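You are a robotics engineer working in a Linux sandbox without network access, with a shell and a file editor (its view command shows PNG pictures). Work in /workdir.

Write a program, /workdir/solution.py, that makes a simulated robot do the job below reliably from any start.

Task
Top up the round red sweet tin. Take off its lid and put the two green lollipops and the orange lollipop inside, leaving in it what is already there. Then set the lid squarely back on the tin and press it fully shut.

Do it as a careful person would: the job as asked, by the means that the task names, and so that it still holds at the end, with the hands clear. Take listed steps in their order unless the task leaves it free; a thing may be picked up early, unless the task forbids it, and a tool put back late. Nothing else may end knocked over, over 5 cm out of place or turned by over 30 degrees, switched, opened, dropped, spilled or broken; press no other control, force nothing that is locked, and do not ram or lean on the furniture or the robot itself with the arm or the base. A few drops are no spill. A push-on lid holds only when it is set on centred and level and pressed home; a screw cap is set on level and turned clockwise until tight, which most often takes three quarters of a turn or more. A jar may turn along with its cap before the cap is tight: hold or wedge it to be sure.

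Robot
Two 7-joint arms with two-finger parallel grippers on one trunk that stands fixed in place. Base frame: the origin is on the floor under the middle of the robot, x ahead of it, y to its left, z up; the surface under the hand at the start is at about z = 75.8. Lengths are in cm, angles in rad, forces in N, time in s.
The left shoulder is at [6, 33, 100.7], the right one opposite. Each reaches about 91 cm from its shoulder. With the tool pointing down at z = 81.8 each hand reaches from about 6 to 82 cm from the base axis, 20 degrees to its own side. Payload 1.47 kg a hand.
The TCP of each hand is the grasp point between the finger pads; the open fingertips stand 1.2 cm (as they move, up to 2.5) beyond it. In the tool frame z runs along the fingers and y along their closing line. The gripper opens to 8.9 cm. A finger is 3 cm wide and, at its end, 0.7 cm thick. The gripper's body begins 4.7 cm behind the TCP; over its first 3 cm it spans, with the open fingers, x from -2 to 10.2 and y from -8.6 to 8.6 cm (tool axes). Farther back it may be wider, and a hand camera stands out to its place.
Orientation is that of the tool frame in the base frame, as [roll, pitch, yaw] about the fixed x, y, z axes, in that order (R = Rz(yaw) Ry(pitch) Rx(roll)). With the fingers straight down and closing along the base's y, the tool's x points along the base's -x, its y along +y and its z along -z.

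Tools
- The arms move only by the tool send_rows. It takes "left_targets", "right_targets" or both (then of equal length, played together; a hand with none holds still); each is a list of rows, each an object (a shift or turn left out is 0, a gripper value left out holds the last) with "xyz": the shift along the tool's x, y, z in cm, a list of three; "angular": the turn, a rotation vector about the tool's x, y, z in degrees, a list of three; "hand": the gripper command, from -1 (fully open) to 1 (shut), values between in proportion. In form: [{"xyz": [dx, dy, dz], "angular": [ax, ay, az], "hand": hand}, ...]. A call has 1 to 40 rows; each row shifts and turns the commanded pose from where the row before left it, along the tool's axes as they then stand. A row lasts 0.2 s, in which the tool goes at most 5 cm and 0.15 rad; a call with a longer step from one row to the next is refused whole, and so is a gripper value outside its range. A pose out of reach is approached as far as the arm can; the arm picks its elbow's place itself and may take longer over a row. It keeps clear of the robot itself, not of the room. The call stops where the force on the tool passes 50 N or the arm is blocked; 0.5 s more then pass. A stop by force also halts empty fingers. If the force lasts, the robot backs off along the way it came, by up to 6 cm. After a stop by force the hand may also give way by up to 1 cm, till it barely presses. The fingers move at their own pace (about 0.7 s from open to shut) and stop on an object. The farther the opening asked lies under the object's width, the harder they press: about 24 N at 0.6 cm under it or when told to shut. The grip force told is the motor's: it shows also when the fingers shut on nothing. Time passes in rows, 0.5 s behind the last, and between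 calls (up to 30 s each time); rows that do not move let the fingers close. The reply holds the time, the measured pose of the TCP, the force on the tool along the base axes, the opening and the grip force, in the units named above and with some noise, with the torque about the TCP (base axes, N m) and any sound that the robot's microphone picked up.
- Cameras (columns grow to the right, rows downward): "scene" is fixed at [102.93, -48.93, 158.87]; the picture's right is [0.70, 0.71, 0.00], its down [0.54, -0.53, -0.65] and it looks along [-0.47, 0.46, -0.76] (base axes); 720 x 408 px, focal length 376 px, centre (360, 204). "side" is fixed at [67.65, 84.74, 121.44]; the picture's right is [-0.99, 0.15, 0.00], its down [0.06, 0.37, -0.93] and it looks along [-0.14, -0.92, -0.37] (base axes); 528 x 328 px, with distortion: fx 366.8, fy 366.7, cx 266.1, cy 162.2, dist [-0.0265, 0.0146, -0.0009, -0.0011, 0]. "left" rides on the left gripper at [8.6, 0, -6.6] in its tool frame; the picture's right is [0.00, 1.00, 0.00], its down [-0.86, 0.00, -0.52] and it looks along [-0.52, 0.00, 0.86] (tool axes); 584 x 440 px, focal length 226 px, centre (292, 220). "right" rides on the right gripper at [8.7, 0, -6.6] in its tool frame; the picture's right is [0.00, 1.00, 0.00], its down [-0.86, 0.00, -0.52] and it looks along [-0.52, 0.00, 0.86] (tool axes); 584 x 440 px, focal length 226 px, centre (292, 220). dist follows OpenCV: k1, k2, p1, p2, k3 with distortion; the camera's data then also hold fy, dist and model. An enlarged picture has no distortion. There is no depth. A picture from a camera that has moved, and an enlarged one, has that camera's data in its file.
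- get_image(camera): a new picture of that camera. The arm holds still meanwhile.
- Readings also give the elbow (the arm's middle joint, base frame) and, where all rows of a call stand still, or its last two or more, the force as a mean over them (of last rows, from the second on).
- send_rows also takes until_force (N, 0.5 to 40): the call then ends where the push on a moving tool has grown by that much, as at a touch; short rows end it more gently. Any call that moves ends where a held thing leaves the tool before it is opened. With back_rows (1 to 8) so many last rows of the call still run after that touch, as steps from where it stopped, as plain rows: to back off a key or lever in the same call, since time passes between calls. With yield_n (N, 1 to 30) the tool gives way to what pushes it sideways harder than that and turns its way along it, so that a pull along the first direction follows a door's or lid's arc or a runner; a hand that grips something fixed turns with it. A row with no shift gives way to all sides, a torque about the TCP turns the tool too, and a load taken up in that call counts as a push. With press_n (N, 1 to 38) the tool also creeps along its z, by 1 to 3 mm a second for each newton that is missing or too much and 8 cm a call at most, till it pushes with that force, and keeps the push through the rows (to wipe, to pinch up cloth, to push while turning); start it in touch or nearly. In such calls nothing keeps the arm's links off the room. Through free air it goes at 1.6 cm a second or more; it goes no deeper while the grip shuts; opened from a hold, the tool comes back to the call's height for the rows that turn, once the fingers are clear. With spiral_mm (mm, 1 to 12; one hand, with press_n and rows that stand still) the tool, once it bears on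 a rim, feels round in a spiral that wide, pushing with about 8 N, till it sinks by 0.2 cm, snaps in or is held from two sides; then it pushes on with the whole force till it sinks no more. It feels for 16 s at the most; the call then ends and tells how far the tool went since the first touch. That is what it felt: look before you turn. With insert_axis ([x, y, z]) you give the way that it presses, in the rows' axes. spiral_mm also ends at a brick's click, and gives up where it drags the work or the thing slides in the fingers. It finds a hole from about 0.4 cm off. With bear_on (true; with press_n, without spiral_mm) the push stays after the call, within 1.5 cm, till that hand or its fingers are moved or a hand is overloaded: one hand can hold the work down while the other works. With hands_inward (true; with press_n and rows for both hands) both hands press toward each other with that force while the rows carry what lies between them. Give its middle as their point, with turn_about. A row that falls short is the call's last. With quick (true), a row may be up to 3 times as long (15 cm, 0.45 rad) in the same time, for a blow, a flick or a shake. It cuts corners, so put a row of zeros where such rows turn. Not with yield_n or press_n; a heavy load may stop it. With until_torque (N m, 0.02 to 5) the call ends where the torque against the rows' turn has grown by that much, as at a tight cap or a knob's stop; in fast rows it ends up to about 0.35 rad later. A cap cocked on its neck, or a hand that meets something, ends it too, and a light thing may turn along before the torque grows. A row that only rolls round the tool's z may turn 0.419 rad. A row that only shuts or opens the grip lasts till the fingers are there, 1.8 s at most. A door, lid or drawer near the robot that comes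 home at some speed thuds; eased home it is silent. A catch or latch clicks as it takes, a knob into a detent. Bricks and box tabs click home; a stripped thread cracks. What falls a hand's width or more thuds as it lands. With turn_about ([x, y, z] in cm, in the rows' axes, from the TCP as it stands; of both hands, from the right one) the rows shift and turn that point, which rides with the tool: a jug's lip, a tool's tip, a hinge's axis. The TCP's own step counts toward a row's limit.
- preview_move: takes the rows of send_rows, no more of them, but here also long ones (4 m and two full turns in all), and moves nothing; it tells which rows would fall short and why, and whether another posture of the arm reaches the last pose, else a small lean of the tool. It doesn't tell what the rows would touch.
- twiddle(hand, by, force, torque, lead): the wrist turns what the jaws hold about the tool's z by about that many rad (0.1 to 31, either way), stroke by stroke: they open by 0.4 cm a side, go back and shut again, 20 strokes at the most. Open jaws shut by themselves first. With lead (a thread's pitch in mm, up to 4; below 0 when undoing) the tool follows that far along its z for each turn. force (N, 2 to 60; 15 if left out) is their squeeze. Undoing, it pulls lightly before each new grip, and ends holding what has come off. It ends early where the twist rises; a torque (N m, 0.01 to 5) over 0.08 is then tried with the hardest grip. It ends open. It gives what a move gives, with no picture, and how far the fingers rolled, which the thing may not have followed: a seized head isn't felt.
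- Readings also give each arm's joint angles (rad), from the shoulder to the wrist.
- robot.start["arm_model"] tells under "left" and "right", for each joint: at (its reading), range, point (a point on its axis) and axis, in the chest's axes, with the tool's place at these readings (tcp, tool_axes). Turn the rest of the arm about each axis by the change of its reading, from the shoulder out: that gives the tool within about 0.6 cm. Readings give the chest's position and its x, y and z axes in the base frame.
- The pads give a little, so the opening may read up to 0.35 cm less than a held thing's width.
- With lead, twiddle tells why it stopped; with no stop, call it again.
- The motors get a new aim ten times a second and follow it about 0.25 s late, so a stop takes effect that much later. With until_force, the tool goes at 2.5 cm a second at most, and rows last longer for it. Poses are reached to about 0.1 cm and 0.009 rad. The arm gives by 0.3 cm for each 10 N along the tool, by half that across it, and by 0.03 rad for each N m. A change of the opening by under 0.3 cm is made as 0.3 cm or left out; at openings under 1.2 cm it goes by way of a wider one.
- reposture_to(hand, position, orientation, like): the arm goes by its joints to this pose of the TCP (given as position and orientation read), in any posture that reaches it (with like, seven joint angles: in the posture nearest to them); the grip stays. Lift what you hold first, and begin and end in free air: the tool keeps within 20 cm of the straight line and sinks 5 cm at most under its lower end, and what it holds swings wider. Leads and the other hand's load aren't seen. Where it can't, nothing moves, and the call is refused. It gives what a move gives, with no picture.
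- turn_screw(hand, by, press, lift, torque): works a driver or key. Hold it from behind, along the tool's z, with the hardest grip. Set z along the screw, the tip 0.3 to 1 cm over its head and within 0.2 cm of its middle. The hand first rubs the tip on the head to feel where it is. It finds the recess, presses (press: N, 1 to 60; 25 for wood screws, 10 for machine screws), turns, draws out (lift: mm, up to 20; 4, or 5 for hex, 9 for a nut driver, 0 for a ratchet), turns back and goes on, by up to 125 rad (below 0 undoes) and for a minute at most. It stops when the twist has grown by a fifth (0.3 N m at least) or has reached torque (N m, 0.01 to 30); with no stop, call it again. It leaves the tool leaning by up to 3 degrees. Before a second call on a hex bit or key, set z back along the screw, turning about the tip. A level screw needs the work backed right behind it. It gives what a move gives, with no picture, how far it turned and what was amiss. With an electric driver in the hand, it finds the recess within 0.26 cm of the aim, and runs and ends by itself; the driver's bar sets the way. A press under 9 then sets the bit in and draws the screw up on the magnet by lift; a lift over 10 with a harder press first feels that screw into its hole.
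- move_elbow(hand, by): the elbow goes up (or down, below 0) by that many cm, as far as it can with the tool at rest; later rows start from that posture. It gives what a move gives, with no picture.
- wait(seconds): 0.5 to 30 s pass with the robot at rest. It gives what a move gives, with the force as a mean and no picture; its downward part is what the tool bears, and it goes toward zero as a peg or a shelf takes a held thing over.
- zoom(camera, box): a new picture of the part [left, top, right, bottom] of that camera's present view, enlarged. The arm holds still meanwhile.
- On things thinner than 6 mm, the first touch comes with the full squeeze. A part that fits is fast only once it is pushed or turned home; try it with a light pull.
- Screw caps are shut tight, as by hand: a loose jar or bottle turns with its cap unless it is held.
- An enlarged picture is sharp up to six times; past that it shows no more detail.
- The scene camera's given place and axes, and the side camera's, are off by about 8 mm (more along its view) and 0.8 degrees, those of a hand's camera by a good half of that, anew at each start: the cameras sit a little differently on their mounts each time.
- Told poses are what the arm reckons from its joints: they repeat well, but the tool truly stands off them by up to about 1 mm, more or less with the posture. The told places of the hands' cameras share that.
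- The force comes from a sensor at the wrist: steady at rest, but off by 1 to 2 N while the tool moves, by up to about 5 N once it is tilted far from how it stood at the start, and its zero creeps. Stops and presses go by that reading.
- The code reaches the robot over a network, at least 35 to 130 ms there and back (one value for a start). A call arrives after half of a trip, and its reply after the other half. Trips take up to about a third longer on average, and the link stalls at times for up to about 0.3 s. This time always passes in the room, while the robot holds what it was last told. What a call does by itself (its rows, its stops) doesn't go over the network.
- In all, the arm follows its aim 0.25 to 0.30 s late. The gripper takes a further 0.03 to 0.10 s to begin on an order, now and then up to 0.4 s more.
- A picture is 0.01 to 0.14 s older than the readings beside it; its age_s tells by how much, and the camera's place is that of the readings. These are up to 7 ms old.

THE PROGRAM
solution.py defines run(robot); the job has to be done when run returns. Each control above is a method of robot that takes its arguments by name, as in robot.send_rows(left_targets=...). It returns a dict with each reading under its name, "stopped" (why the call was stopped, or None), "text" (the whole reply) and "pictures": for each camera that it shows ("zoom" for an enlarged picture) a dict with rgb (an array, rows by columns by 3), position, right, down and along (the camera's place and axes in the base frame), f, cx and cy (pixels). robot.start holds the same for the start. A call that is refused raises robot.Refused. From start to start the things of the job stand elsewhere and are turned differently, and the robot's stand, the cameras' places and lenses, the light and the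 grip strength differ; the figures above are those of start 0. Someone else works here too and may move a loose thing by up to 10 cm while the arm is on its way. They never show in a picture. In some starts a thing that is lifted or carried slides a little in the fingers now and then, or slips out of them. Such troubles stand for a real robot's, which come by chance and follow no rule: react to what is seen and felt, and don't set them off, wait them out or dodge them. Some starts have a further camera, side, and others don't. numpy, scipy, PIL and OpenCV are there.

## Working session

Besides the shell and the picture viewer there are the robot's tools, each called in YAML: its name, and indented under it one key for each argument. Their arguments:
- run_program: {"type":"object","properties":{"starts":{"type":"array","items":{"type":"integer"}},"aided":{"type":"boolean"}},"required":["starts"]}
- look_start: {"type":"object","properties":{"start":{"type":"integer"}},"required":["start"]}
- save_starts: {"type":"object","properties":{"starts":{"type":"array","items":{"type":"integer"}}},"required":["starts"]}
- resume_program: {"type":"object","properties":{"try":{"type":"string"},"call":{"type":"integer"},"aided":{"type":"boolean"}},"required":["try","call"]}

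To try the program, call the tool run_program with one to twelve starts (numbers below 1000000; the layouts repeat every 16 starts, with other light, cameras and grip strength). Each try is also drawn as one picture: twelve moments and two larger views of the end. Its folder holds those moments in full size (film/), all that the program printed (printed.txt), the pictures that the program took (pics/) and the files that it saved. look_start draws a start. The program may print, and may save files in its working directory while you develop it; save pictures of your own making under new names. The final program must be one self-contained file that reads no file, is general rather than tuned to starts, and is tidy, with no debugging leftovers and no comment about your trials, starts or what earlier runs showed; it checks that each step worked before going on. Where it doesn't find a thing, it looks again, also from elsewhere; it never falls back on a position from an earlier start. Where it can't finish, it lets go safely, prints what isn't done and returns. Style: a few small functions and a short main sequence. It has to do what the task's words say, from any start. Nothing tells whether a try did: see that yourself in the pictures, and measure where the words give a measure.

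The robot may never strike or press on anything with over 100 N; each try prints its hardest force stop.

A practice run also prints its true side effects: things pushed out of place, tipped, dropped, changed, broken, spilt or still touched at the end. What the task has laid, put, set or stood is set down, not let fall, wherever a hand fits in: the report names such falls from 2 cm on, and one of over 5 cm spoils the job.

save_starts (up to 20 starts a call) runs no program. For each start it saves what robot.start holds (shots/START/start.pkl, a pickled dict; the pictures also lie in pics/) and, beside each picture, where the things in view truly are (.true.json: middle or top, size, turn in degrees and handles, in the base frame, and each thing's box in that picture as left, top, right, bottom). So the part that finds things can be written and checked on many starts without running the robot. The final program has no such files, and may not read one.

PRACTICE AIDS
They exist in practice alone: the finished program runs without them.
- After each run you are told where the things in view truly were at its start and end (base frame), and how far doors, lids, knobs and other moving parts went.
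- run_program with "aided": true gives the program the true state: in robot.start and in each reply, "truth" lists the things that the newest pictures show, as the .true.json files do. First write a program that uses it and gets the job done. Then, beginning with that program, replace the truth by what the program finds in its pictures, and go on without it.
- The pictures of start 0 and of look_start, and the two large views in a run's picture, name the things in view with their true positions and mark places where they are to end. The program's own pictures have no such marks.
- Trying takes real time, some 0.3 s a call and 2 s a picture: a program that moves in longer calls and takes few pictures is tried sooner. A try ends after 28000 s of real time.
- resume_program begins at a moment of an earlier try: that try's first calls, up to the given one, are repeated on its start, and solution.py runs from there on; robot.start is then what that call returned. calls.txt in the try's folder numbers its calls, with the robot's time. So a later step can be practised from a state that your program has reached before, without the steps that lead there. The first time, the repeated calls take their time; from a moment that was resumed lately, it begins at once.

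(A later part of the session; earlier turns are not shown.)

```bash
cd /workdir; wc -l dev/main.py dev/tail.py; cat dev/main.py
```

```text
  793 dev/main.py
   50 dev/tail.py
  843 total
"""Top up the round red sweet tin: lid off, three lollipops in, lid on and pressed shut.

Lengths are in cm, angles in rad, forces in N; points are in the base frame.
"""
from collections import namedtuple
from itertools import combinations, product

import cv2
import numpy as np
from scipy.optimize import least_squares
from scipy.spatial.transform import Rotation

TABLE = 76.0
RIM, TIN_RADIUS = TABLE + 8.0, 7.3
LID_RINGS = ((7.6, 0.0), (7.6, 1.4), (7.3, 1.8), (6.5, 2.05))  # radius, height over its lower edge
LID_RADIUS, LID_SKIRT, LID_TOP = 7.6, 1.4, 2.7
KNOB_WIDTH, KNOB_HEIGHT = 2.15, 3.9
HEAD_LENGTH, HEAD_WIDTH, HEAD_HEIGHT = 6.4, 5.6, 0.8
STICK_END = 7.5  # from the middle of the head
COLOURS = {"green": (35, 58, 80), "orange": (12, 19, 125), "red": (-5, 4, 125),
           "teal": (86, 102, 110), "wood": (10, 30, 60)}  # first hue, last hue, least saturation
WANTED = ("green", "green", "orange")
OPEN, STRADDLE = 8.9, HEAD_WIDTH + 1.8
TRAVEL = RIM + 7.5  # TCP height at which the fingers pass over the shut tin
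UP = np.array([0.0, 0.0, 1.0])

Lid = namedtuple("Lid", "middle tilt")  # the middle of its lower edge, and a rotation vector
Lollipop = namedtuple("Lollipop", "head stick")  # the middle of its head, and the stick's bearing
Grasp = namedtuple("Grasp", "arm position axes lean")


class Setback(Exception):
    """A step did not work out."""


# ---------------------------------------------------------------- geometry

def toward(bearing):
    return np.array([np.cos(bearing), np.sin(bearing), 0.0])


def bearing_of(vector):
    return np.arctan2(vector[1], vector[0])


def wrapped(angle):
    return (angle + np.pi) % (2 * np.pi) - np.pi


def apart(a, b):
    """Distance as seen from above."""
    return np.linalg.norm((a - b)[..., :2], axis=-1)


def at_height(point, z):
    return np.array([point[0], point[1], z])


def tool(bearing, lean=0.0):
    """Fingers down, the camera on the side of the bearing, the fingers leaning that way."""
    return Rotation.from_euler("ZXY", [bearing, np.pi, lean])


def finger_length(opening):
    """How far the fingertips stand beyond the TCP; they swing forward as they shut."""
    return np.sqrt(5.5 ** 2 - (opening / 2 - 0.9) ** 2) - 3.0


def tcp_for(point, axes, opening):
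    """Where the TCP is when the fingertips stand on the point."""
    across, _, along = axes.as_matrix().T
    return point - along * finger_length(opening) + 1.5 * abs(across[2]) * UP


def clearance(position, axes, opening, drums):
    """The least gap between the gripper and upright drums (middle of the top, radius)."""
    tip, jaw = finger_length(opening), opening / 2
    slices = ((1.5, 1.5, jaw + 0.8, tip), (1.5, 1.5, jaw + 1.5, tip - 3.0),
              (2.0, 2.0, jaw + 4.2, tip - 5.5), (2.0, 10.2, 4.5, -4.7))
    hull = np.array([(x, y, z) for back, front, half, z in slices
                     for x in np.linspace(-back, front, 5) for y in np.linspace(-half, half, 5)])
    hull = axes.apply(hull) + position
    return min(np.maximum(apart(hull, top) - radius, hull[:, 2] - top[2]).min() for top, radius in drums)


# ---------------------------------------------------------------- seeing

class View:
    """A picture and its camera, corrected by the error of the camera's mount."""

    def __init__(self, picture, mount=np.zeros(6)):
        axes = np.array([picture["right"], picture["down"], picture["along"]]).T
        self.picture = picture
        self.origin = picture["position"] + axes @ mount[:3]
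        self.axes = axes @ Rotation.from_rotvec(mount[3:]).as_matrix()
        self.middle = np.array([picture["cx"], picture["cy"]]) - 0.5

    def project(self, points):
        local = (points - self.origin) @ self.axes
        return local[..., :2] / np.maximum(local[..., 2:], 1e-3) * self.picture["f"] + self.middle

    def on_level(self, pixels, z):
        flat = (pixels - self.middle) / self.picture["f"]
        rays = np.concatenate([flat, np.ones_like(flat[..., :1])], -1) @ self.axes.T
        return self.origin + rays * (z - self.origin[2]) / rays[..., 2:]

    def sample(self, pixels):
        pixels = np.clip(pixels, -10, 5000).astype(np.float32)
        return cv2.remap(self.picture["rgb"], pixels[..., 0], pixels[..., 1], cv2.INTER_LINEAR)

    def from_above(self, middle, half, cell):
        """The level square around a point, drawn to scale, and the place of each of its pixels."""
        steps = np.arange(-half, half + cell / 2, cell)
        grid = middle + np.stack([*np.meshgrid(steps, steps), np.zeros((len(steps),) * 2)], -1)
        return self.sample(self.project(grid)), grid

    def covered(self, grid, top, radius):
        """Which places lie behind a level disc."""
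        share = (top[2] - self.origin[2]) / (grid[..., 2:] - self.origin[2])
        return apart(self.origin + share * (grid - self.origin), top) < radius


def painted(image, colour):
    hue, saturation, value = cv2.split(cv2.cvtColor(image, cv2.COLOR_RGB2HSV))
    first, last, least = COLOURS[colour]
    return ((hue.astype(int) - first) % 180 <= last - first) & (saturation >= least) & (value >= 35)


def stencil_grid(half, cell):
    steps = np.arange(-round(half / cell), round(half / cell) + 1) * cell
    return np.meshgrid(steps, steps)


def response(image, stencil):
    return cv2.filter2D(image.astype(np.float32), -1, stencil.astype(np.float32),
                        borderType=cv2.BORDER_CONSTANT)


def peak(score, grid):
    index = np.unravel_index(np.argmax(score), score.shape)
    return score[index], grid[index]


def mount_error(pictures, middle):
    """The shift and turn of a hand camera that make the table's pattern agree in all its pictures."""
    found, pairs = [], []
    for view in map(View, pictures):
        image, grid = view.from_above(middle, 25, 0.1)
        keys, marks = cv2.SIFT_create(1500).detectAndCompute(cv2.cvtColor(image, cv2.COLOR_RGB2GRAY), None)
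        if len(keys) < 20:
            return np.zeros(6)
        places = grid[0, 0] + 0.1 * np.array([(*key.pt, 0) for key in keys])
        found.append((places, view.project(places), marks))
    for i, j in combinations(range(len(found)), 2):
        matches = cv2.BFMatcher(crossCheck=True).match(found[i][2], found[j][2])
        a, b = np.array([(match.queryIdx, match.trainIdx) for match in matches]).T
        near = apart(found[i][0][a], found[j][0][b]) < 2.5
        pairs.append((i, j, found[i][1][a[near]], found[j][1][b[near]]))

    def misfit(mount):
        views = [View(picture, mount) for picture in pictures]
        gaps = [views[i].on_level(a, TABLE) - views[j].on_level(b, TABLE) for i, j, a, b in pairs]
        return np.concatenate([np.vstack(gaps)[:, :2].ravel(), mount * [0.1, 0.1, 0.1, 5, 5, 5]])

    mount = np.zeros(6)
    for scale in (0.3, 0.05):
        mount = least_squares(misfit, mount, loss="cauchy", f_scale=scale).x
    return mount


def edges_near(view, pixels, normals, span):
    """The sharpest change of colour along each normal, within so many pixels."""
    steps = np.arange(-span - 1, span + 1.1, 0.5)
    strips = view.sample(pixels[:, None] + steps[:, None] * normals[:, None]).astype(float)
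    slope = np.linalg.norm(strips[:, 4:] - strips[:, :-4], axis=2)
    steps = steps[2:-2]
    return pixels + steps[np.argmax(slope * np.exp(-0.5 * (steps / span) ** 2), axis=1), None] * normals


def fit_outline(view, rings, guess, slack, spans):
    """Place and tilt of a round body whose outline lies on the picture's edges, and the share that does."""
    circle = np.array([toward(turn) for turn in np.linspace(0, 2 * np.pi, 180, endpoint=False)])
    body = np.vstack([radius * circle + height * UP for radius, height in rings])
    normals = circle[::2, :2]

    def outline(pose):
        pixels = view.project(Rotation.from_rotvec([*pose[3:], 0]).apply(body) + pose[:3])
        return pixels[np.argmax(pixels @ normals.T, axis=0)]

    def misfit(pose, edges):
        return np.concatenate([np.sum((outline(pose) - edges) * normals, 1), (pose - guess) / slack])

    pose = guess
    for span in spans:
        edges = edges_near(view, outline(pose), normals, span)
        pose = least_squares(misfit, pose, loss="cauchy", f_scale=span / 5,
                             x_scale=[1, 1, 1, 0.1, 0.1], args=(edges,)).x
    gaps = np.sum((outline(pose) - edges_near(view, outline(pose), normals, 8)) * normals, 1)
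    return pose, np.mean(np.abs(gaps) < 1.6)


def red_disc(view, near, half):
    """How well and where a red disc of the lid's size shows, for a lid at the height of near."""
    image, grid = view.from_above(near + LID_SKIRT * UP, half, 0.25)
    distance = np.hypot(*stencil_grid(LID_RADIUS + 2, 0.25))
    inside, around = distance < LID_RADIUS, (distance > LID_RADIUS + 0.5) & (distance < LID_RADIUS + 2)
    score, place = peak(response(painted(image, "red"), inside / inside.sum() - 0.5 * around / around.sum()), grid)
    return score, place - LID_SKIRT * UP


def find_lid(view, near, half, heights):
    score, place = max((red_disc(view, at_height(near, z), half) for z in heights), key=lambda hit: hit[0])
    if score < 0.4:
        return None
    pose, share = fit_outline(view, LID_RINGS, np.r_[place, 0, 0], np.array([3, 3, 2, 0.1, 0.1]), (16, 12, 6, 3))
    return Lid(pose[:3], np.r_[pose[3:], 0]) if share > 0.5 else None


def find_knob(view, lid):
    image, grid = view.from_above(lid.middle + KNOB_HEIGHT * UP, 5, 0.05)
    disc = np.hypot(*stencil_grid(KNOB_WIDTH / 2, 0.05)) < KNOB_WIDTH / 2
    wood = painted(image, "wood") & (apart(grid, lid.middle) < 4)
    score, place = peak(response(wood, disc / disc.sum()), grid)
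    return place if score > 0.4 else None


def find_rim(view, near, half):
    """The middle of the open tin's rim: a circle of edges that all face one point."""
    image, grid = view.from_above(at_height(near, RIM), half, 0.12)
    image = cv2.GaussianBlur(image.astype(np.float32), (0, 0), 0.8)
    slope = np.sum((cv2.Sobel(image, -1, 1, 0) + 1j * cv2.Sobel(image, -1, 0, 1)) ** 2, axis=2)
    slope /= np.abs(slope) + 60 ** 2
    x, y = stencil_grid(TIN_RADIUS + 0.5, 0.12)
    ring = (np.abs(np.hypot(x, y) - TIN_RADIUS) < 0.2) * np.exp(2j * np.arctan2(y, x))
    ring /= np.abs(ring).sum()
    score, place = peak(response(slope.real, ring.real) + response(slope.imag, ring.imag), grid)
    if score < 0.2:
        return None
    pose, share = fit_outline(view, [(TIN_RADIUS, 0)], np.r_[place, 0, 0], np.array([3, 3, 1, 1e-4, 1e-4]), (6, 3))
    return at_height(pose, RIM) if share > 0.35 else None


def find_pile(view, tin):
    """The middle of the wrappers that lie in the tin."""
    image, grid = view.from_above(at_height(tin, (TABLE + RIM) / 2), TIN_RADIUS, 0.1)
    wrappers = painted(image, "teal") & (apart(grid, tin) < TIN_RADIUS - 1)
    return np.median(grid[wrappers], axis=0) if wrappers.sum() > 300 else tin


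def stick_score(view, head, bearing):
    """How much a thin white line shows that runs out of the head along the bearing."""
    along, across = np.meshgrid(np.arange(HEAD_LENGTH / 2 + 0.4, STICK_END - 0.3, 0.1), np.arange(-8, 9) * 0.1)
    best = -np.inf
    for turn in bearing + np.radians([-3, 0, 3]):
        points = head + along[..., None] * toward(turn) + across[..., None] * toward(turn + np.pi / 2)
        white = view.sample(view.project(points)).min(axis=2).astype(float)
        line = np.percentile(white[5:-5], 15, axis=1)
        ridge = np.median(white[5:-5] - np.maximum(white[1:-9], white[9:-1]), axis=1)
        best = max(best, np.max(line + np.minimum(ridge, 25) * 2))
    return best


def find_lollipop(view, colour, near, half, hidden=()):
    """The lollipop of this colour that lies level near a point, leaving out what the hidden discs cover."""
    image, grid = view.from_above(near, half, 0.1)
    mask = painted(image, colour)
    for top, radius in hidden:
        mask &= ~view.covered(grid, top, radius)
    x, y = stencil_grid(5.2, 0.1)
    hits = []
    for turn in np.radians(np.arange(0, 180, 3)):
        outside = np.maximum(np.abs(x * np.cos(turn) + y * np.sin(turn)) - HEAD_LENGTH / 2,
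                             np.abs(y * np.cos(turn) - x * np.sin(turn)) - HEAD_WIDTH / 2)
        stencil = (outside < 0) - 0.5 * ((outside >= 0) & (outside < 0.6))
        hits.append((*peak(response(mask, stencil / np.sum(outside < 0)), grid), turn))
    score, head, turn = max(hits, key=lambda hit: hit[0])
    if score < 0.35:
        return None
    return Lollipop(head, max((turn, turn - np.pi), key=lambda bearing: stick_score(view, head, bearing)))


def patches(views, colour, hidden):
    """Places on the table where wrappers of this colour seem to lie, the surest first."""
    votes = 0
    disc = np.hypot(*stencil_grid(3.5, 0.4)) < 3.5
    for view in views:
        image, grid = view.from_above(np.array([55, 0, TABLE + HEAD_HEIGHT / 2]), 62, 0.4)
        mask = painted(image, colour) & (np.abs(grid[..., 0] - 57) < 37)
        for top, radius in hidden:
            mask &= ~view.covered(grid, top, radius)
        cover = response(mask, disc / disc.sum())
        votes = votes + cover * (cover > 0.2)
    places = []
    while votes.max() > 0 and len(places) < 4:
        places.append(peak(votes, grid)[1])
        votes[apart(grid, places[-1]) < 6] = 0
    return places


# ---------------------------------------------------------------- moving

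class Arm:
    def __init__(self, robot, name, side):
        self.robot, self.name, self.side = robot, name, side
        self.shoulder = np.array([6.0, 33.0 * side, 100.7])
        self.home = np.array([42.0, 34.0 * side, 106.0])
        self.mount = np.zeros(6)
        self.reply = robot.start
        self.shut = False  # whether the lid's last sound was that of snapping home

    @property
    def position(self):
        return np.array(self.reply[self.name + "_position"])

    @property
    def axes(self):
        return Rotation.from_euler("xyz", self.reply[self.name + "_orientation"])

    @property
    def opening(self):
        return self.reply[self.name + "_grip_width"]

    def holds(self, width):
        return abs(self.opening - width) < 0.35 and self.reply[self.name + "_grasp_force"] > 5

    def heading(self, point):
        return bearing_of(point - self.shoulder)

    def twist(self, position, axes):
        """How far the wrist is turned from its middle, where the camera is on the hand's far side."""
        return wrapped(bearing_of(axes.apply([0, 1, 0])) + np.pi / 2 - self.heading(position))

    def reaches(self, position, axes):
        along = axes.apply(UP)
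        wrist = position - 24.7 * along - self.shoulder
        stretch = np.hypot(wrist @ along, np.linalg.norm(np.cross(wrist, along)) - 7.6)
        return stretch < 63.8 and abs(self.twist(position, axes)) < 2.55

    def send(self, rows, **options):
        """Play rows; tells whether they were stopped."""
        for first in range(0, len(rows), 40):
< truncated lines 346-461 >
...--- the lid

def lid_places(bench):
    """Where to look for the lid: its last known place, then wherever a survey shows a red disc."""
    if bench.lid is not None:
        yield bench.lid.middle
        bench.survey()
    hits = [red_disc(view, np.array([55, 0, z]), 50) for view in bench.views for z in (TABLE, RIM - LID_SKIRT)]
    for _, place in sorted(hits, key=lambda hit: -hit[0])[:3]:
        yield place


def look_for_lid(bench, arm=None):
    """Find the lid and give the place of its knob."""
    for place in lid_places(bench):
        looker = bench.take_turn(arm) if arm else bench.nearest_arm(place)
        for _ in range(3):
            view = looker.look_down_on(place, TRAVEL + 3)
            lid = find_lid(view, place, 22, (TABLE, TABLE + 3, RIM - LID_SKIRT))
            if lid is None:
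                break
            knob = find_knob(view, lid)
            if knob is not None and apart(lid.middle, place) < 3:
                bench.lid = lid
                return knob
            place = lid.middle
    raise Setback("the lid was not found")


def look_into_tin(bench, arm):
    """Find the open tin's rim and the pile in it."""
    for height in (TRAVEL + 2, TRAVEL + 12):
        view = bench.take_turn(arm).look_down_on(bench.tin, height)
        rim = find_rim(view, bench.tin, 20)
        if rim is not None:
            bench.tin = rim
            bench.pile = find_pile(view, rim) - rim if bench.pile is None else bench.pile
            return view
    raise Setback("the open tin was not found")


def lid_axes(arm, *places):
    """The most upright way to hold the lid in which the arm reaches all these places."""
    for lean in (0, 0.15, 0.3):
        axes = tool(arm.heading(places[0]), lean)
        if all(arm.reaches(at_height(place, TRAVEL), axes) for place in places):
            return axes
    return None


def lid_spot(bench, arm):
    """A free place beside the tin, off the ways that the lollipops will take."""
    heads = [head for colour in set(WANTED) for head in patches(bench.views, colour, bench.hidden())]
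    ways = np.vstack([np.linspace(head, bench.tin, 20) for head in heads] + [bench.tin])
    spots = [at_height(bench.tin, TABLE) + distance * toward(side * turn) for distance, side, turn
             in product((19, 22, 25), (-1, 1), np.radians(np.arange(60, 121, 10)))]
    spots = [spot for spot in spots if abs(spot[0] - bench.tin[0]) < 11.5 and lid_axes(arm, bench.lid.middle, spot) is not None]
    if not spots:
        raise Setback("no place for the lid is within reach")
    return max(spots, key=lambda spot: min([17] + [apart(spot, head) for head in heads])
               + 0.5 * min(apart(ways, spot).min(), 14) - 0.05 * (apart(spot, bench.tin) + apart(spot, arm.shoulder)))


def lift_lid(bench, arm, knob, goal):
    """Take the lid by its knob and raise it just over the height of the tin's rim."""
    axes = lid_axes(arm, knob, goal)
    if axes is None:
        raise Setback("the lid is out of reach")
    stand = tcp_for(knob - (KNOB_HEIGHT - LID_TOP) * UP, axes, 4.5)
    arm.travel(at_height(stand, TRAVEL), axes)
    arm.grip(4.5)
    still = find_lid(arm.look(), knob, 16, [bench.lid.middle[2]])
    if still is None or apart(still.middle, bench.lid.middle) > 1:
        raise Setback("the lid is no longer where it was seen")
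    if arm.lower(stand, axes, late=2.0) is None:
        raise Setback("the fingers did not meet the lid")
    hang = arm.position[2] + 0.3 - bench.lid.middle[2]
    arm.move(at_height(stand, arm.position[2] + 0.3), axes)
    arm.grip(0)
    if not arm.holds(KNOB_WIDTH):
        raise Setback("the knob was missed")
    arm.move(arm.position + 2.5 * UP, step=0.4)
    arm.move(at_height(arm.position, RIM + 1.5 + hang), step=1.5)
    return hang


def held_lid(arm, hang):
    """Where the lid in the fingers is."""
    if arm.holds(KNOB_WIDTH):
        lid = find_lid(arm.look(), arm.position, 12, [arm.position[2] - hang])
        if lid is not None:
            return lid
    raise Setback("the lid is not in the hand")


def bring_lid_over(arm, hang, goal):
    """Hold the lid level with its middle at the goal, going by the hand camera."""
    for _ in range(6):
        lid = held_lid(arm, hang)
        hang = arm.position[2] - lid.middle[2]
        tilt = lid.tilt * (np.linalg.norm(lid.tilt) > 0.03)
        if apart(lid.middle, goal) < 0.1 and not tilt.any():
            break
        level = Rotation.from_rotvec(-tilt)
        arm.move(goal + level.apply(arm.position - lid.middle), level * arm.axes, step=2.5)
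    return hang


def set_lid_aside(bench, arm, knob):
    spot = lid_spot(bench, arm)
    hang = lift_lid(bench, arm, knob, spot)
    try:
        arm.move(at_height(spot + arm.position - knob, arm.position[2]), step=2.5)
        lid = held_lid(arm, hang)
        arm.lower(arm.position - (lid.middle[2] - TABLE) * UP, arm.axes)
    finally:
        bench.lid = Lid(at_height(arm.position, TABLE), np.zeros(3))
    arm.let_go()


def open_tin(bench):
    knob = look_for_lid(bench)
    if bench.tin is None or bench.lid.middle[2] > RIM - LID_SKIRT - 1 and apart(knob, bench.tin) > 0:
        bench.tin = at_height(bench.lid.middle, RIM)
    arm = bench.nearest_arm(bench.tin)
    if bench.lid_is_on_tin():
        set_lid_aside(bench, arm, knob)
        look_for_lid(bench)
    if bench.lid_is_on_tin():
        raise Setback("the lid is still on the tin")
    look_into_tin(bench, arm)


def press_lid_home(arm):
    """Press beside the knob, harder each time, until the lid has snapped home."""
    arm.grip(KNOB_WIDTH + 1.2)
    for force in (15, 22, 30, 38):
        arm.send([{}] * 5, press_n=force, insert_axis=arm.axes.inv().apply(-UP).tolist())
        if arm.shut and force > 15:
            break


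def close_tin(bench):
    arm = bench.nearest_arm(bench.tin)
    knob = look_for_lid(bench)
    if bench.lid_is_on_tin():
        set_lid_aside(bench, bench.take_turn(arm), knob)
    look_into_tin(bench, arm)
    knob = look_for_lid(bench, arm)
    hang = lift_lid(bench, arm, knob, bench.tin)
    try:
        hang = bring_lid_over(arm, hang, bench.tin + 1.2 * UP)
        short = arm.lower(at_height(arm.position, RIM - LID_SKIRT + hang), arm.axes, early=2.0)
    finally:
        bench.lid = Lid(at_height(arm.position, RIM), np.zeros(3))
    if short is None or short > 0.7 or not arm.holds(KNOB_WIDTH):
        raise Setback("the lid did not slip over the rim")
    press_lid_home(arm)
    look_for_lid(bench, arm)
    if not arm.shut:
        raise Setback("the lid did not snap home")


# ---------------------------------------------------------------- the lollipops

def plan_drop(bench, arm, axes, position, lollipop):
    """The cost and pose over the tin that lay a lollipop, held as given, on the pile and clear of the wall."""
    away, plans = bearing_of(-bench.pile), []
    for turn in np.radians(np.arange(-90, 91, 15)):
        spin = Rotation.from_rotvec((away + turn - lollipop.stick) * UP)
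        head = bench.tin - 1.8 * toward(away + turn) - 0.5 * abs(np.sin(turn)) * toward(away)
        place = at_height(head, RIM + 1.5) + spin.apply(position - lollipop.head)
        if arm.reaches(place, spin * axes):
            plans.append((turn ** 2, place, spin * axes))
    return min(plans, key=lambda plan: plan[0], default=None)


def plan_grasp(bench, lollipop):
    """The best grasp across the head that is in reach, clears the tin and the lid and can end in the tin."""
    plans = []
    for arm, flip, lean in product(bench.arms, (0, np.pi), (0, 0.17, -0.17, 0.35)):
        axes = tool(lollipop.stick + flip, lean)
        position = tcp_for(lollipop.head - HEAD_HEIGHT / 2 * UP, axes, HEAD_WIDTH)
        if not (arm.reaches(position, axes) and arm.reaches(at_height(position, RIM + 4.5), axes)):
            continue
        gap = clearance(position, axes, STRADDLE, bench.drums())
        drop = plan_drop(bench, arm, axes, position, lollipop)
        if gap > 0.6 and drop is not None:
            outward = max(0, axes.apply([1, 0, 0])[1] * np.sign(position[1] - bench.tin[1]))
            cost = drop[0] + 2 * abs(lean) + 0.3 * max(0, 2 - gap) + 0.3 * outward + 0.03 * apart(position, arm.shoulder)
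            plans.append((cost, Grasp(arm, position, axes, lean)))
    return min(plans, key=lambda plan: plan[0], default=(0, None))[1]


def slide_to_free_place(bench, lollipop):
    """Draw a lollipop that cannot be gripped where it lies to a better place, under the shut fingertips."""
    arm = bench.nearest_arm(lollipop.head)
    top = lollipop.head + HEAD_HEIGHT / 2 * UP
    holds = [tool(arm.heading(top) + twist, lean) for lean, twist in product((0, 0.35, 0.6, 0.85), (0, 1, -1, 2, -2))]
    for distance, turn in product((4, 7, 10, 14), np.radians([180, 150, 210, 120, 240, 90, 270, 45, 315, 0])):
        shift = distance * toward(arm.heading(top) + turn)
        body = lollipop.head + np.outer(np.linspace(-1, STICK_END - 2, 4), toward(lollipop.stick))
        if any(apart(body + share * shift, middle).min() < min(radius + 3.5, apart(body, middle).min() - 0.2)
               for share in (0.5, 1) for middle, radius in bench.drums()):
            continue
        if any(plan_grasp(bench, Lollipop(lollipop.head + share * shift, lollipop.stick)) is None for share in (0.7, 1)):
            continue
        for axes in holds:
            stand = tcp_for(top, axes, 0)
            if all(arm.reaches(place, axes) and clearance(place, axes, 0, bench.drums()) > 0.5
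                   for place in (stand, stand + shift, at_height(stand, RIM + 4.5))):
                arm.grip(0)
                arm.travel(at_height(stand, RIM + 4.5), axes, RIM + 4.5)
                if arm.lower(stand, axes, late=0.3) is not None:
                    arm.move(arm.position + shift, step=0.6, press_n=4, insert_axis=axes.inv().apply(-UP).tolist())
                arm.move(at_height(arm.position, RIM + 4.5))
                return lollipop.head + shift
    raise Setback("a lollipop lies where it cannot be gripped")


def look_for_lollipop(bench, colour, last):
    """A loose lollipop of this colour: near its last known place, else where a survey shows one."""
    for fresh in (False, True):
        if fresh:
            bench.survey()
        for place in last * (not fresh) + patches(bench.views, colour, bench.hidden()):
            for _ in range(3):
                arm = bench.nearest_arm(place)
                arm.grip(OPEN)
                lollipop = find_lollipop(arm.look_down_on(place), colour, place, 16, bench.hidden())
                if lollipop is None:
                    break
                if apart(lollipop.head, place) < 3:
                    return lollipop
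                place = lollipop.head
    raise Setback(f"no loose {colour} lollipop was found")


def pick_up(bench, colour, lollipop, grasp):
    arm = bench.take_turn(grasp.arm)
    arm.travel(at_height(grasp.position, RIM + 4.5), grasp.axes)
    arm.grip(STRADDLE)
    still = find_lollipop(arm.look(), colour, lollipop.head, 8, bench.hidden())
    if still is None or apart(still.head, lollipop.head) > 0.6 or abs(np.sin(still.stick - lollipop.stick)) > 0.2:
        raise Setback("the lollipop is no longer where it was seen")
    stand = tcp_for(at_height(lollipop.head, TABLE), grasp.axes, STRADDLE)
    short = arm.lower(stand, grasp.axes, early=1.3)
    if short is None or short > 0.55:
        raise Setback("the fingers did not get down beside the lollipop")
    arm.move(at_height(grasp.position, grasp.position[2] + short + 0.08), grasp.axes)
    arm.grip(0)
    if not arm.holds(HEAD_WIDTH):
        raise Setback("the lollipop was missed")
    arm.move(at_height(arm.position, RIM + 1.5 + grasp.position[2] - lollipop.head[2]), step=1.5)


def held_lollipop(arm, view, colour, grasp, lollipop):
    """Where the lollipop in the fingers is."""
    if arm.holds(HEAD_WIDTH):
        near = arm.position + (arm.axes * grasp.axes.inv()).apply(lollipop.head - grasp.position)
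        held = find_lollipop(view, colour, near, 6.5)
        if held is not None:
            return held
    raise Setback("the lollipop is not in the hand")


def lay_in_tin(bench, colour, lollipop, grasp):
    arm = grasp.arm
    view = arm.look()
    for _ in range(4):
        held = held_lollipop(arm, view, colour, grasp, lollipop)
        plan = plan_drop(bench, arm, arm.axes, arm.position, held)
        if plan is None:
            raise Setback("the tin is out of reach")
        _, place, axes = plan
        if apart(place, arm.position) < 0.4 and (axes * arm.axes.inv()).magnitude() < 0.3:
            break
        arm.move(place, axes, step=2.5)
        view = arm.look()
        rim = find_rim(view, bench.tin, 18)
        bench.tin = bench.tin if rim is None else rim
    hang = arm.position[2] - held.head[2] + HEAD_HEIGHT / 2
    short = arm.lower(at_height(arm.position, RIM + hang), arm.axes, early=0.5, late=RIM - TABLE)
    if not arm.holds(HEAD_WIDTH) or short is None or short > -HEAD_HEIGHT:
        raise Setback("the lollipop did not get below the rim")
    arm.grip(HEAD_WIDTH + 1)
    arm.move(at_height(arm.position, RIM + 4.5), step=1.5)
    return RIM + short + HEAD_HEIGHT / 2


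def put_in(bench, colour, last):
    lollipop = look_for_lollipop(bench, colour, last)
    for _ in range(3):
        last[:] = [lollipop.head]
        grasp = plan_grasp(bench, lollipop)
        if grasp is not None:
            break
        last[:] = [slide_to_free_place(bench, lollipop)]
        lollipop = look_for_lollipop(bench, colour, last)
    else:
        raise Setback("the lollipop would not slide")
    pick_up(bench, colour, lollipop, grasp)
    height = lay_in_tin(bench, colour, lollipop, grasp)
    laid = find_lollipop(look_into_tin(bench, grasp.arm), colour, at_height(bench.tin, height), TIN_RADIUS)
    if laid is None:
        raise Setback("the lollipop is not seen in the tin")


# ---------------------------------------------------------------- the job

def attempt(bench, step, *arguments):
    """Try a step a few times, letting go safely after each setback; tells whether it worked."""
    for _ in range(6):
        try:
            step(bench, *arguments)
            return True
        except (Setback, bench.robot.Refused) as setback:
            print("Setback:", setback)
            for arm in bench.arms:
                arm.let_go()
    return False


def run(robot):
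    bench = Bench(robot)
    for arm in bench.arms:
        arm.unfold()
    bench.survey()
    undone = []
    if attempt(bench, open_tin):
        undone += [f"a {colour} lollipop is not in the tin" for colour in WANTED if not attempt(bench, put_in, colour, [])]
        undone += [] if attempt(bench, close_tin) else ["the lid is not pressed shut"]
    else:
        undone.append("the tin is not opened and nothing is put in")
    for arm in bench.arms:
        arm.park()
    print("Not done: " + "; ".join(undone) if undone else "Done: the lollipops are in and the lid is shut.")
```

```bash
cd /workdir; cat dev/tail.py; ls runs; nproc; free -g
```

```text
# ---- development logging
import sys as _sys, pickle as _pickle
_log = open('log.txt', 'w'); _n = [0]; _rec = []
def _p(*a):
    print(*a, file=_log, flush=True)
def _fmt(x):
    if isinstance(x, np.ndarray): return str(np.round(x, 2).tolist())
    if isinstance(x, (float, np.floating)): return '%.2f' % x
    if isinstance(x, Rotation): return 'R' + str(np.round(x.as_euler('ZXY'), 2).tolist())
    if isinstance(x, Arm): return x.name
    if isinstance(x, View): return 'view'
    if isinstance(x, (tuple, list)): return '(' + ', '.join(map(_fmt, x)) + ')'
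    return str(x)
class _Proxy:
    def __init__(s, r): s._r = r; s.start = r.start; s.Refused = r.Refused
    def __getattr__(s, name):
        def call(**kw):
            who = []; f = _sys._getframe(1)
            while f and len(who) < 9:
                if f.f_code.co_name not in ('send', 'move', 'wrap', 'attempt', 'run', '_run_code', '<module>') and f.f_code.co_filename.endswith('solution.py'): who.append(f.f_code.co_name)
                f = f.f_back
            r = getattr(s._r, name)(**kw); _n[0] += 1
            if name == 'get_image':
                _rec.append((_n[0], kw['camera'], r['pictures'][kw['camera']], r.get('truth')))
                _p(_n[0], 'pic', kw['camera'], '<'.join(who[1:3]))
            elif 'time' in r:
                h = kw.get('hand') or ('left' if 'left_targets' in kw else 'right')
                ex = [x[:110] for x in r['text'].split('\n') if not x.startswith(('left_', 'right_', 'time', 'chest', 'stopped')) and 'joints allow' not in x]
                st = r['stopped'] or ''
                _p(_n[0], '<'.join(who[:2]), h[0], r[h + '_position'], 'Fz', r[h + '_contact_force'][2], 'w', r[h + '_grip_width'], 'TOUCH' if 'as much as was asked' in st else st[:150], ex or '')
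            return r
        return call
def _wrap(name):
    fn = globals()[name]
    def wrap(*a, **k):
        out = fn(*a, **k)
        _p('   =', name, _fmt(out)); return out
    globals()[name] = wrap
for _f in ('mount_error', 'find_lid', 'find_knob', 'find_rim', 'find_pile', 'find_lollipop', 'patches', 'lid_spot', 'fit_outline', 'slide_to_free_place', 'lay_in_tin'):
    if _f in globals(): _wrap(_f)
_print = print
def print(*a, **k):
    _print(*a, **k)
    if 'file' not in k: _print('>>>', *a, file=_log, flush=True)
_run = run
def run(robot):
    try: _run(_Proxy(robot))
    finally: _pickle.dump(_rec, open('rec.pkl', 'wb'))
002_start0
003_start1
003_start2
003_start20
003_start3
003_start37
003_start54
004_start1
005_start0
006_start0
007_start2
008_start101
008_start103
008_start106
008_start109
010_start101
010_start103
010_start106
010_start109
2
               total        used        free      shared  buff/cache   available
Mem:               3           0           3           0           0           3
Swap:              0           0           0
```

```bash
cd /workdir; sed -n 340,465p dev/main.py
```

```text
        """Play rows; tells whether they were stopped."""
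        for first in range(0, len(rows), 40):
            self.reply = self.robot.send_rows(**{self.name + "_targets": rows[first:first + 40]}, **options)
            for line in self.reply["text"].splitlines():
                if line.startswith("heard") and ("snap" in line or "pop" in line):
                    self.shut = line.rfind("snap") > line.rfind("pop")
            if self.reply["stopped"]:
                return True
        return False

    def move(self, position, axes=None, step=3.5, **options):
        """Go straight to a pose, turning the wrist the way that keeps it off its stop."""
        ends = []
        for place, turn in ((self.position, self.axes), (position, self.axes if axes is None else axes)):
            bearing = self.heading(place) + self.twist(place, turn)
            ends.append(np.r_[place, bearing, (tool(bearing).inv() * turn).as_rotvec()])
        way = ends[1] - ends[0]
        count = int(max(np.linalg.norm(way[:3]) / step, (abs(way[3]) + np.linalg.norm(way[4:])) / 0.13)) + 1
        turns = [tool(pose[3]) * Rotation.from_rotvec(pose[4:]) for pose in np.linspace(*ends, count + 1)]
        return self.send([{"xyz": a.inv().apply(way[:3] / count).tolist(),
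                           "angular": (a.inv() * b).as_rotvec(degrees=True).tolist()}
                          for a, b in zip(turns, turns[1:])], **options)

    def travel(self, position, axes, height=TRAVEL):
        """Rise to a clear height, then cross to the pose."""
        if self.position[2] < height - 0.5:
            self.move(at_height(self.position, height), step=2.0)
        self.move(position, axes)

    def lower(self, position, axes, early=1.0, late=1.0):
        """Sink to a touch that is expected at this pose; tells how far above it the touch came, or None."""
        touched = self.move(position + early * UP, axes, step=0.5, until_force=3)
        touched = touched or self.move(position - late * UP, axes, step=0.15, until_force=3)
        return self.position[2] - position[2] if touched else None

    def grip(self, opening):
        self.send([{"hand": 1 - 2 * min(opening, OPEN) / OPEN}])

    def look(self):
        return View(self.robot.get_image(camera=self.name)["pictures"][self.name], self.mount)

    def look_down_on(self, point, height=TRAVEL + 1):
        """A picture from above the point, or from as near to that as the arm gets."""
        heading = self.heading(point)
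        poses = [(at_height(point, height) - back * toward(heading), tool(heading, lean))
                 for back, lean in product(range(6, 60, 2), (0.25, 0.5))]
        self.travel(*next(pose for pose in poses if self.reaches(*pose)))
        return self.look()

    def sweep(self):
        """Pictures of this arm's half of the table, from three sides."""
        pictures = []
        for x, y, z, twist, lean in ((46, 22, 100, -1.3, 0), (64, 24, 105, 0, 0.25), (54, 20, 100, 1.3, 0)):
            place = np.array([x, y * self.side, z])
            self.travel(place, tool(self.heading(place) + twist, lean))
            pictures.append(self.look().picture)
        self.park()
        return pictures

    def unfold(self):
        """Take the plain elbow-up posture, in which the joints are far from their ends."""
        self.reply = self.robot.reposture_to(hand=self.name, position=self.home.tolist(),
                                             orientation=tool(0).as_euler("xyz").tolist(),
                                             like=[0, 0, 0, 1.6, 0, 1.6, 0])

    def park(self):
        if apart(self.position, self.home) > 1:
            self.travel(self.home, tool(0))

    def let_go(self):
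        """Set down what is held where the hand is, open the fingers and rise."""
        if self.opening > 0.2 and self.holds(self.opening):
            self.move(at_height(self.position, TABLE), step=0.25, until_force=3)
        self.grip(self.opening + 1.2)
        self.travel(at_height(self.position, max(TRAVEL, self.position[2])), self.axes)


class Bench:
    """The two arms and what is known of the things."""

    def __init__(self, robot):
        self.robot = robot
        self.arms = (Arm(robot, "right", -1), Arm(robot, "left", 1))
        self.views = []
        self.tin = self.lid = self.pile = None

    def take_turn(self, arm):
        for other in self.arms:
            if other is not arm:
                other.park()
        return arm

    def nearest_arm(self, point):
        return self.take_turn(min(self.arms, key=lambda arm: apart(point, arm.shoulder) + arm.side))

    def survey(self):
        """Look the table over with both hands and the fixed camera, and calibrate the hand cameras."""
        self.views = []
        for arm in self.arms:
            pictures = self.take_turn(arm).sweep()
            if not arm.mount.any():
                arm.mount = mount_error(pictures, np.array([55, 22 * arm.side, TABLE]))
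            self.views += [View(picture, arm.mount) for picture in pictures]
        self.views.append(View(self.robot.get_image(camera="scene")["pictures"]["scene"]))

    def hidden(self):
        """The tin's mouth and the knob, whose colours are not those of a loose lollipop."""
        return [(self.tin, TIN_RADIUS + 0.5), (self.lid.middle + KNOB_HEIGHT * UP, 2.0)]

    def drums(self):
        return [(self.tin, TIN_RADIUS), (self.lid.middle + LID_TOP * UP, LID_RADIUS),
                (self.lid.middle + (KNOB_HEIGHT + 0.5) * UP, KNOB_WIDTH / 2)]

    def lid_is_on_tin(self):
        return apart(self.lid.middle, self.tin) < TIN_RADIUS + LID_RADIUS - 1 and self.lid.middle[2] > TABLE + 1.5


# ---------------------------------------------------------------- the lid

def lid_places(bench):
    """Where to look for the lid: its last known place, then wherever a survey shows a red disc."""
    if bench.lid is not None:
        yield bench.lid.middle
        bench.survey()
    hits = [red_disc(view, np.array([55, 0, z]), 50) for view in bench.views for z in (TABLE, RIM - LID_SKIRT)]
    for _, place in sorted(hits, key=lambda hit: -hit[0])[:3]:
```

```bash
cd /workdir; cat dev/main.py dev/tail.py > solution.py; python3 -c "import solution"; rm -f log.txt
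```

```text
(no output)
```

run_program:
  starts: [0]

```text
start 0: the program ran to its end; ended at 229 s after 139 calls; force stops 0; side effects: none; picture: runs/011_start0/film.png
truly, at the start (base frame, cm): sweet tin middle [63.0, -5.0, 80.0], turned -90.0 degrees; lollipop middle [60.1, 31.2, 76.4], turned 169.0 degrees; lollipop middle [77.9, 24.7, 76.4], turned 154.0 degrees; lollipop middle [73.8, -32.1, 76.4], turned -22.0 degrees; lid middle [63.0, -5.0, 84.8], turned -90.0 degrees
truly, at the end (base frame, cm): sweet tin middle [63.1, -5.0, 80.0], turned -90.0 degrees; lollipop middle [62.6, -5.4, 80.8], turned -173.0 degrees; lollipop middle [62.9, -4.4, 81.6], turned -179.0 degrees; lollipop middle [63.5, -4.8, 82.4], turned 160.0 degrees; lid middle [63.1, -5.0, 84.8], turned -90.0 degrees; lollipop gift pack middle [47.2, -75.8, 90.0], turned -5.0 degrees
Done: the lollipops are in and the lid is shut.
```

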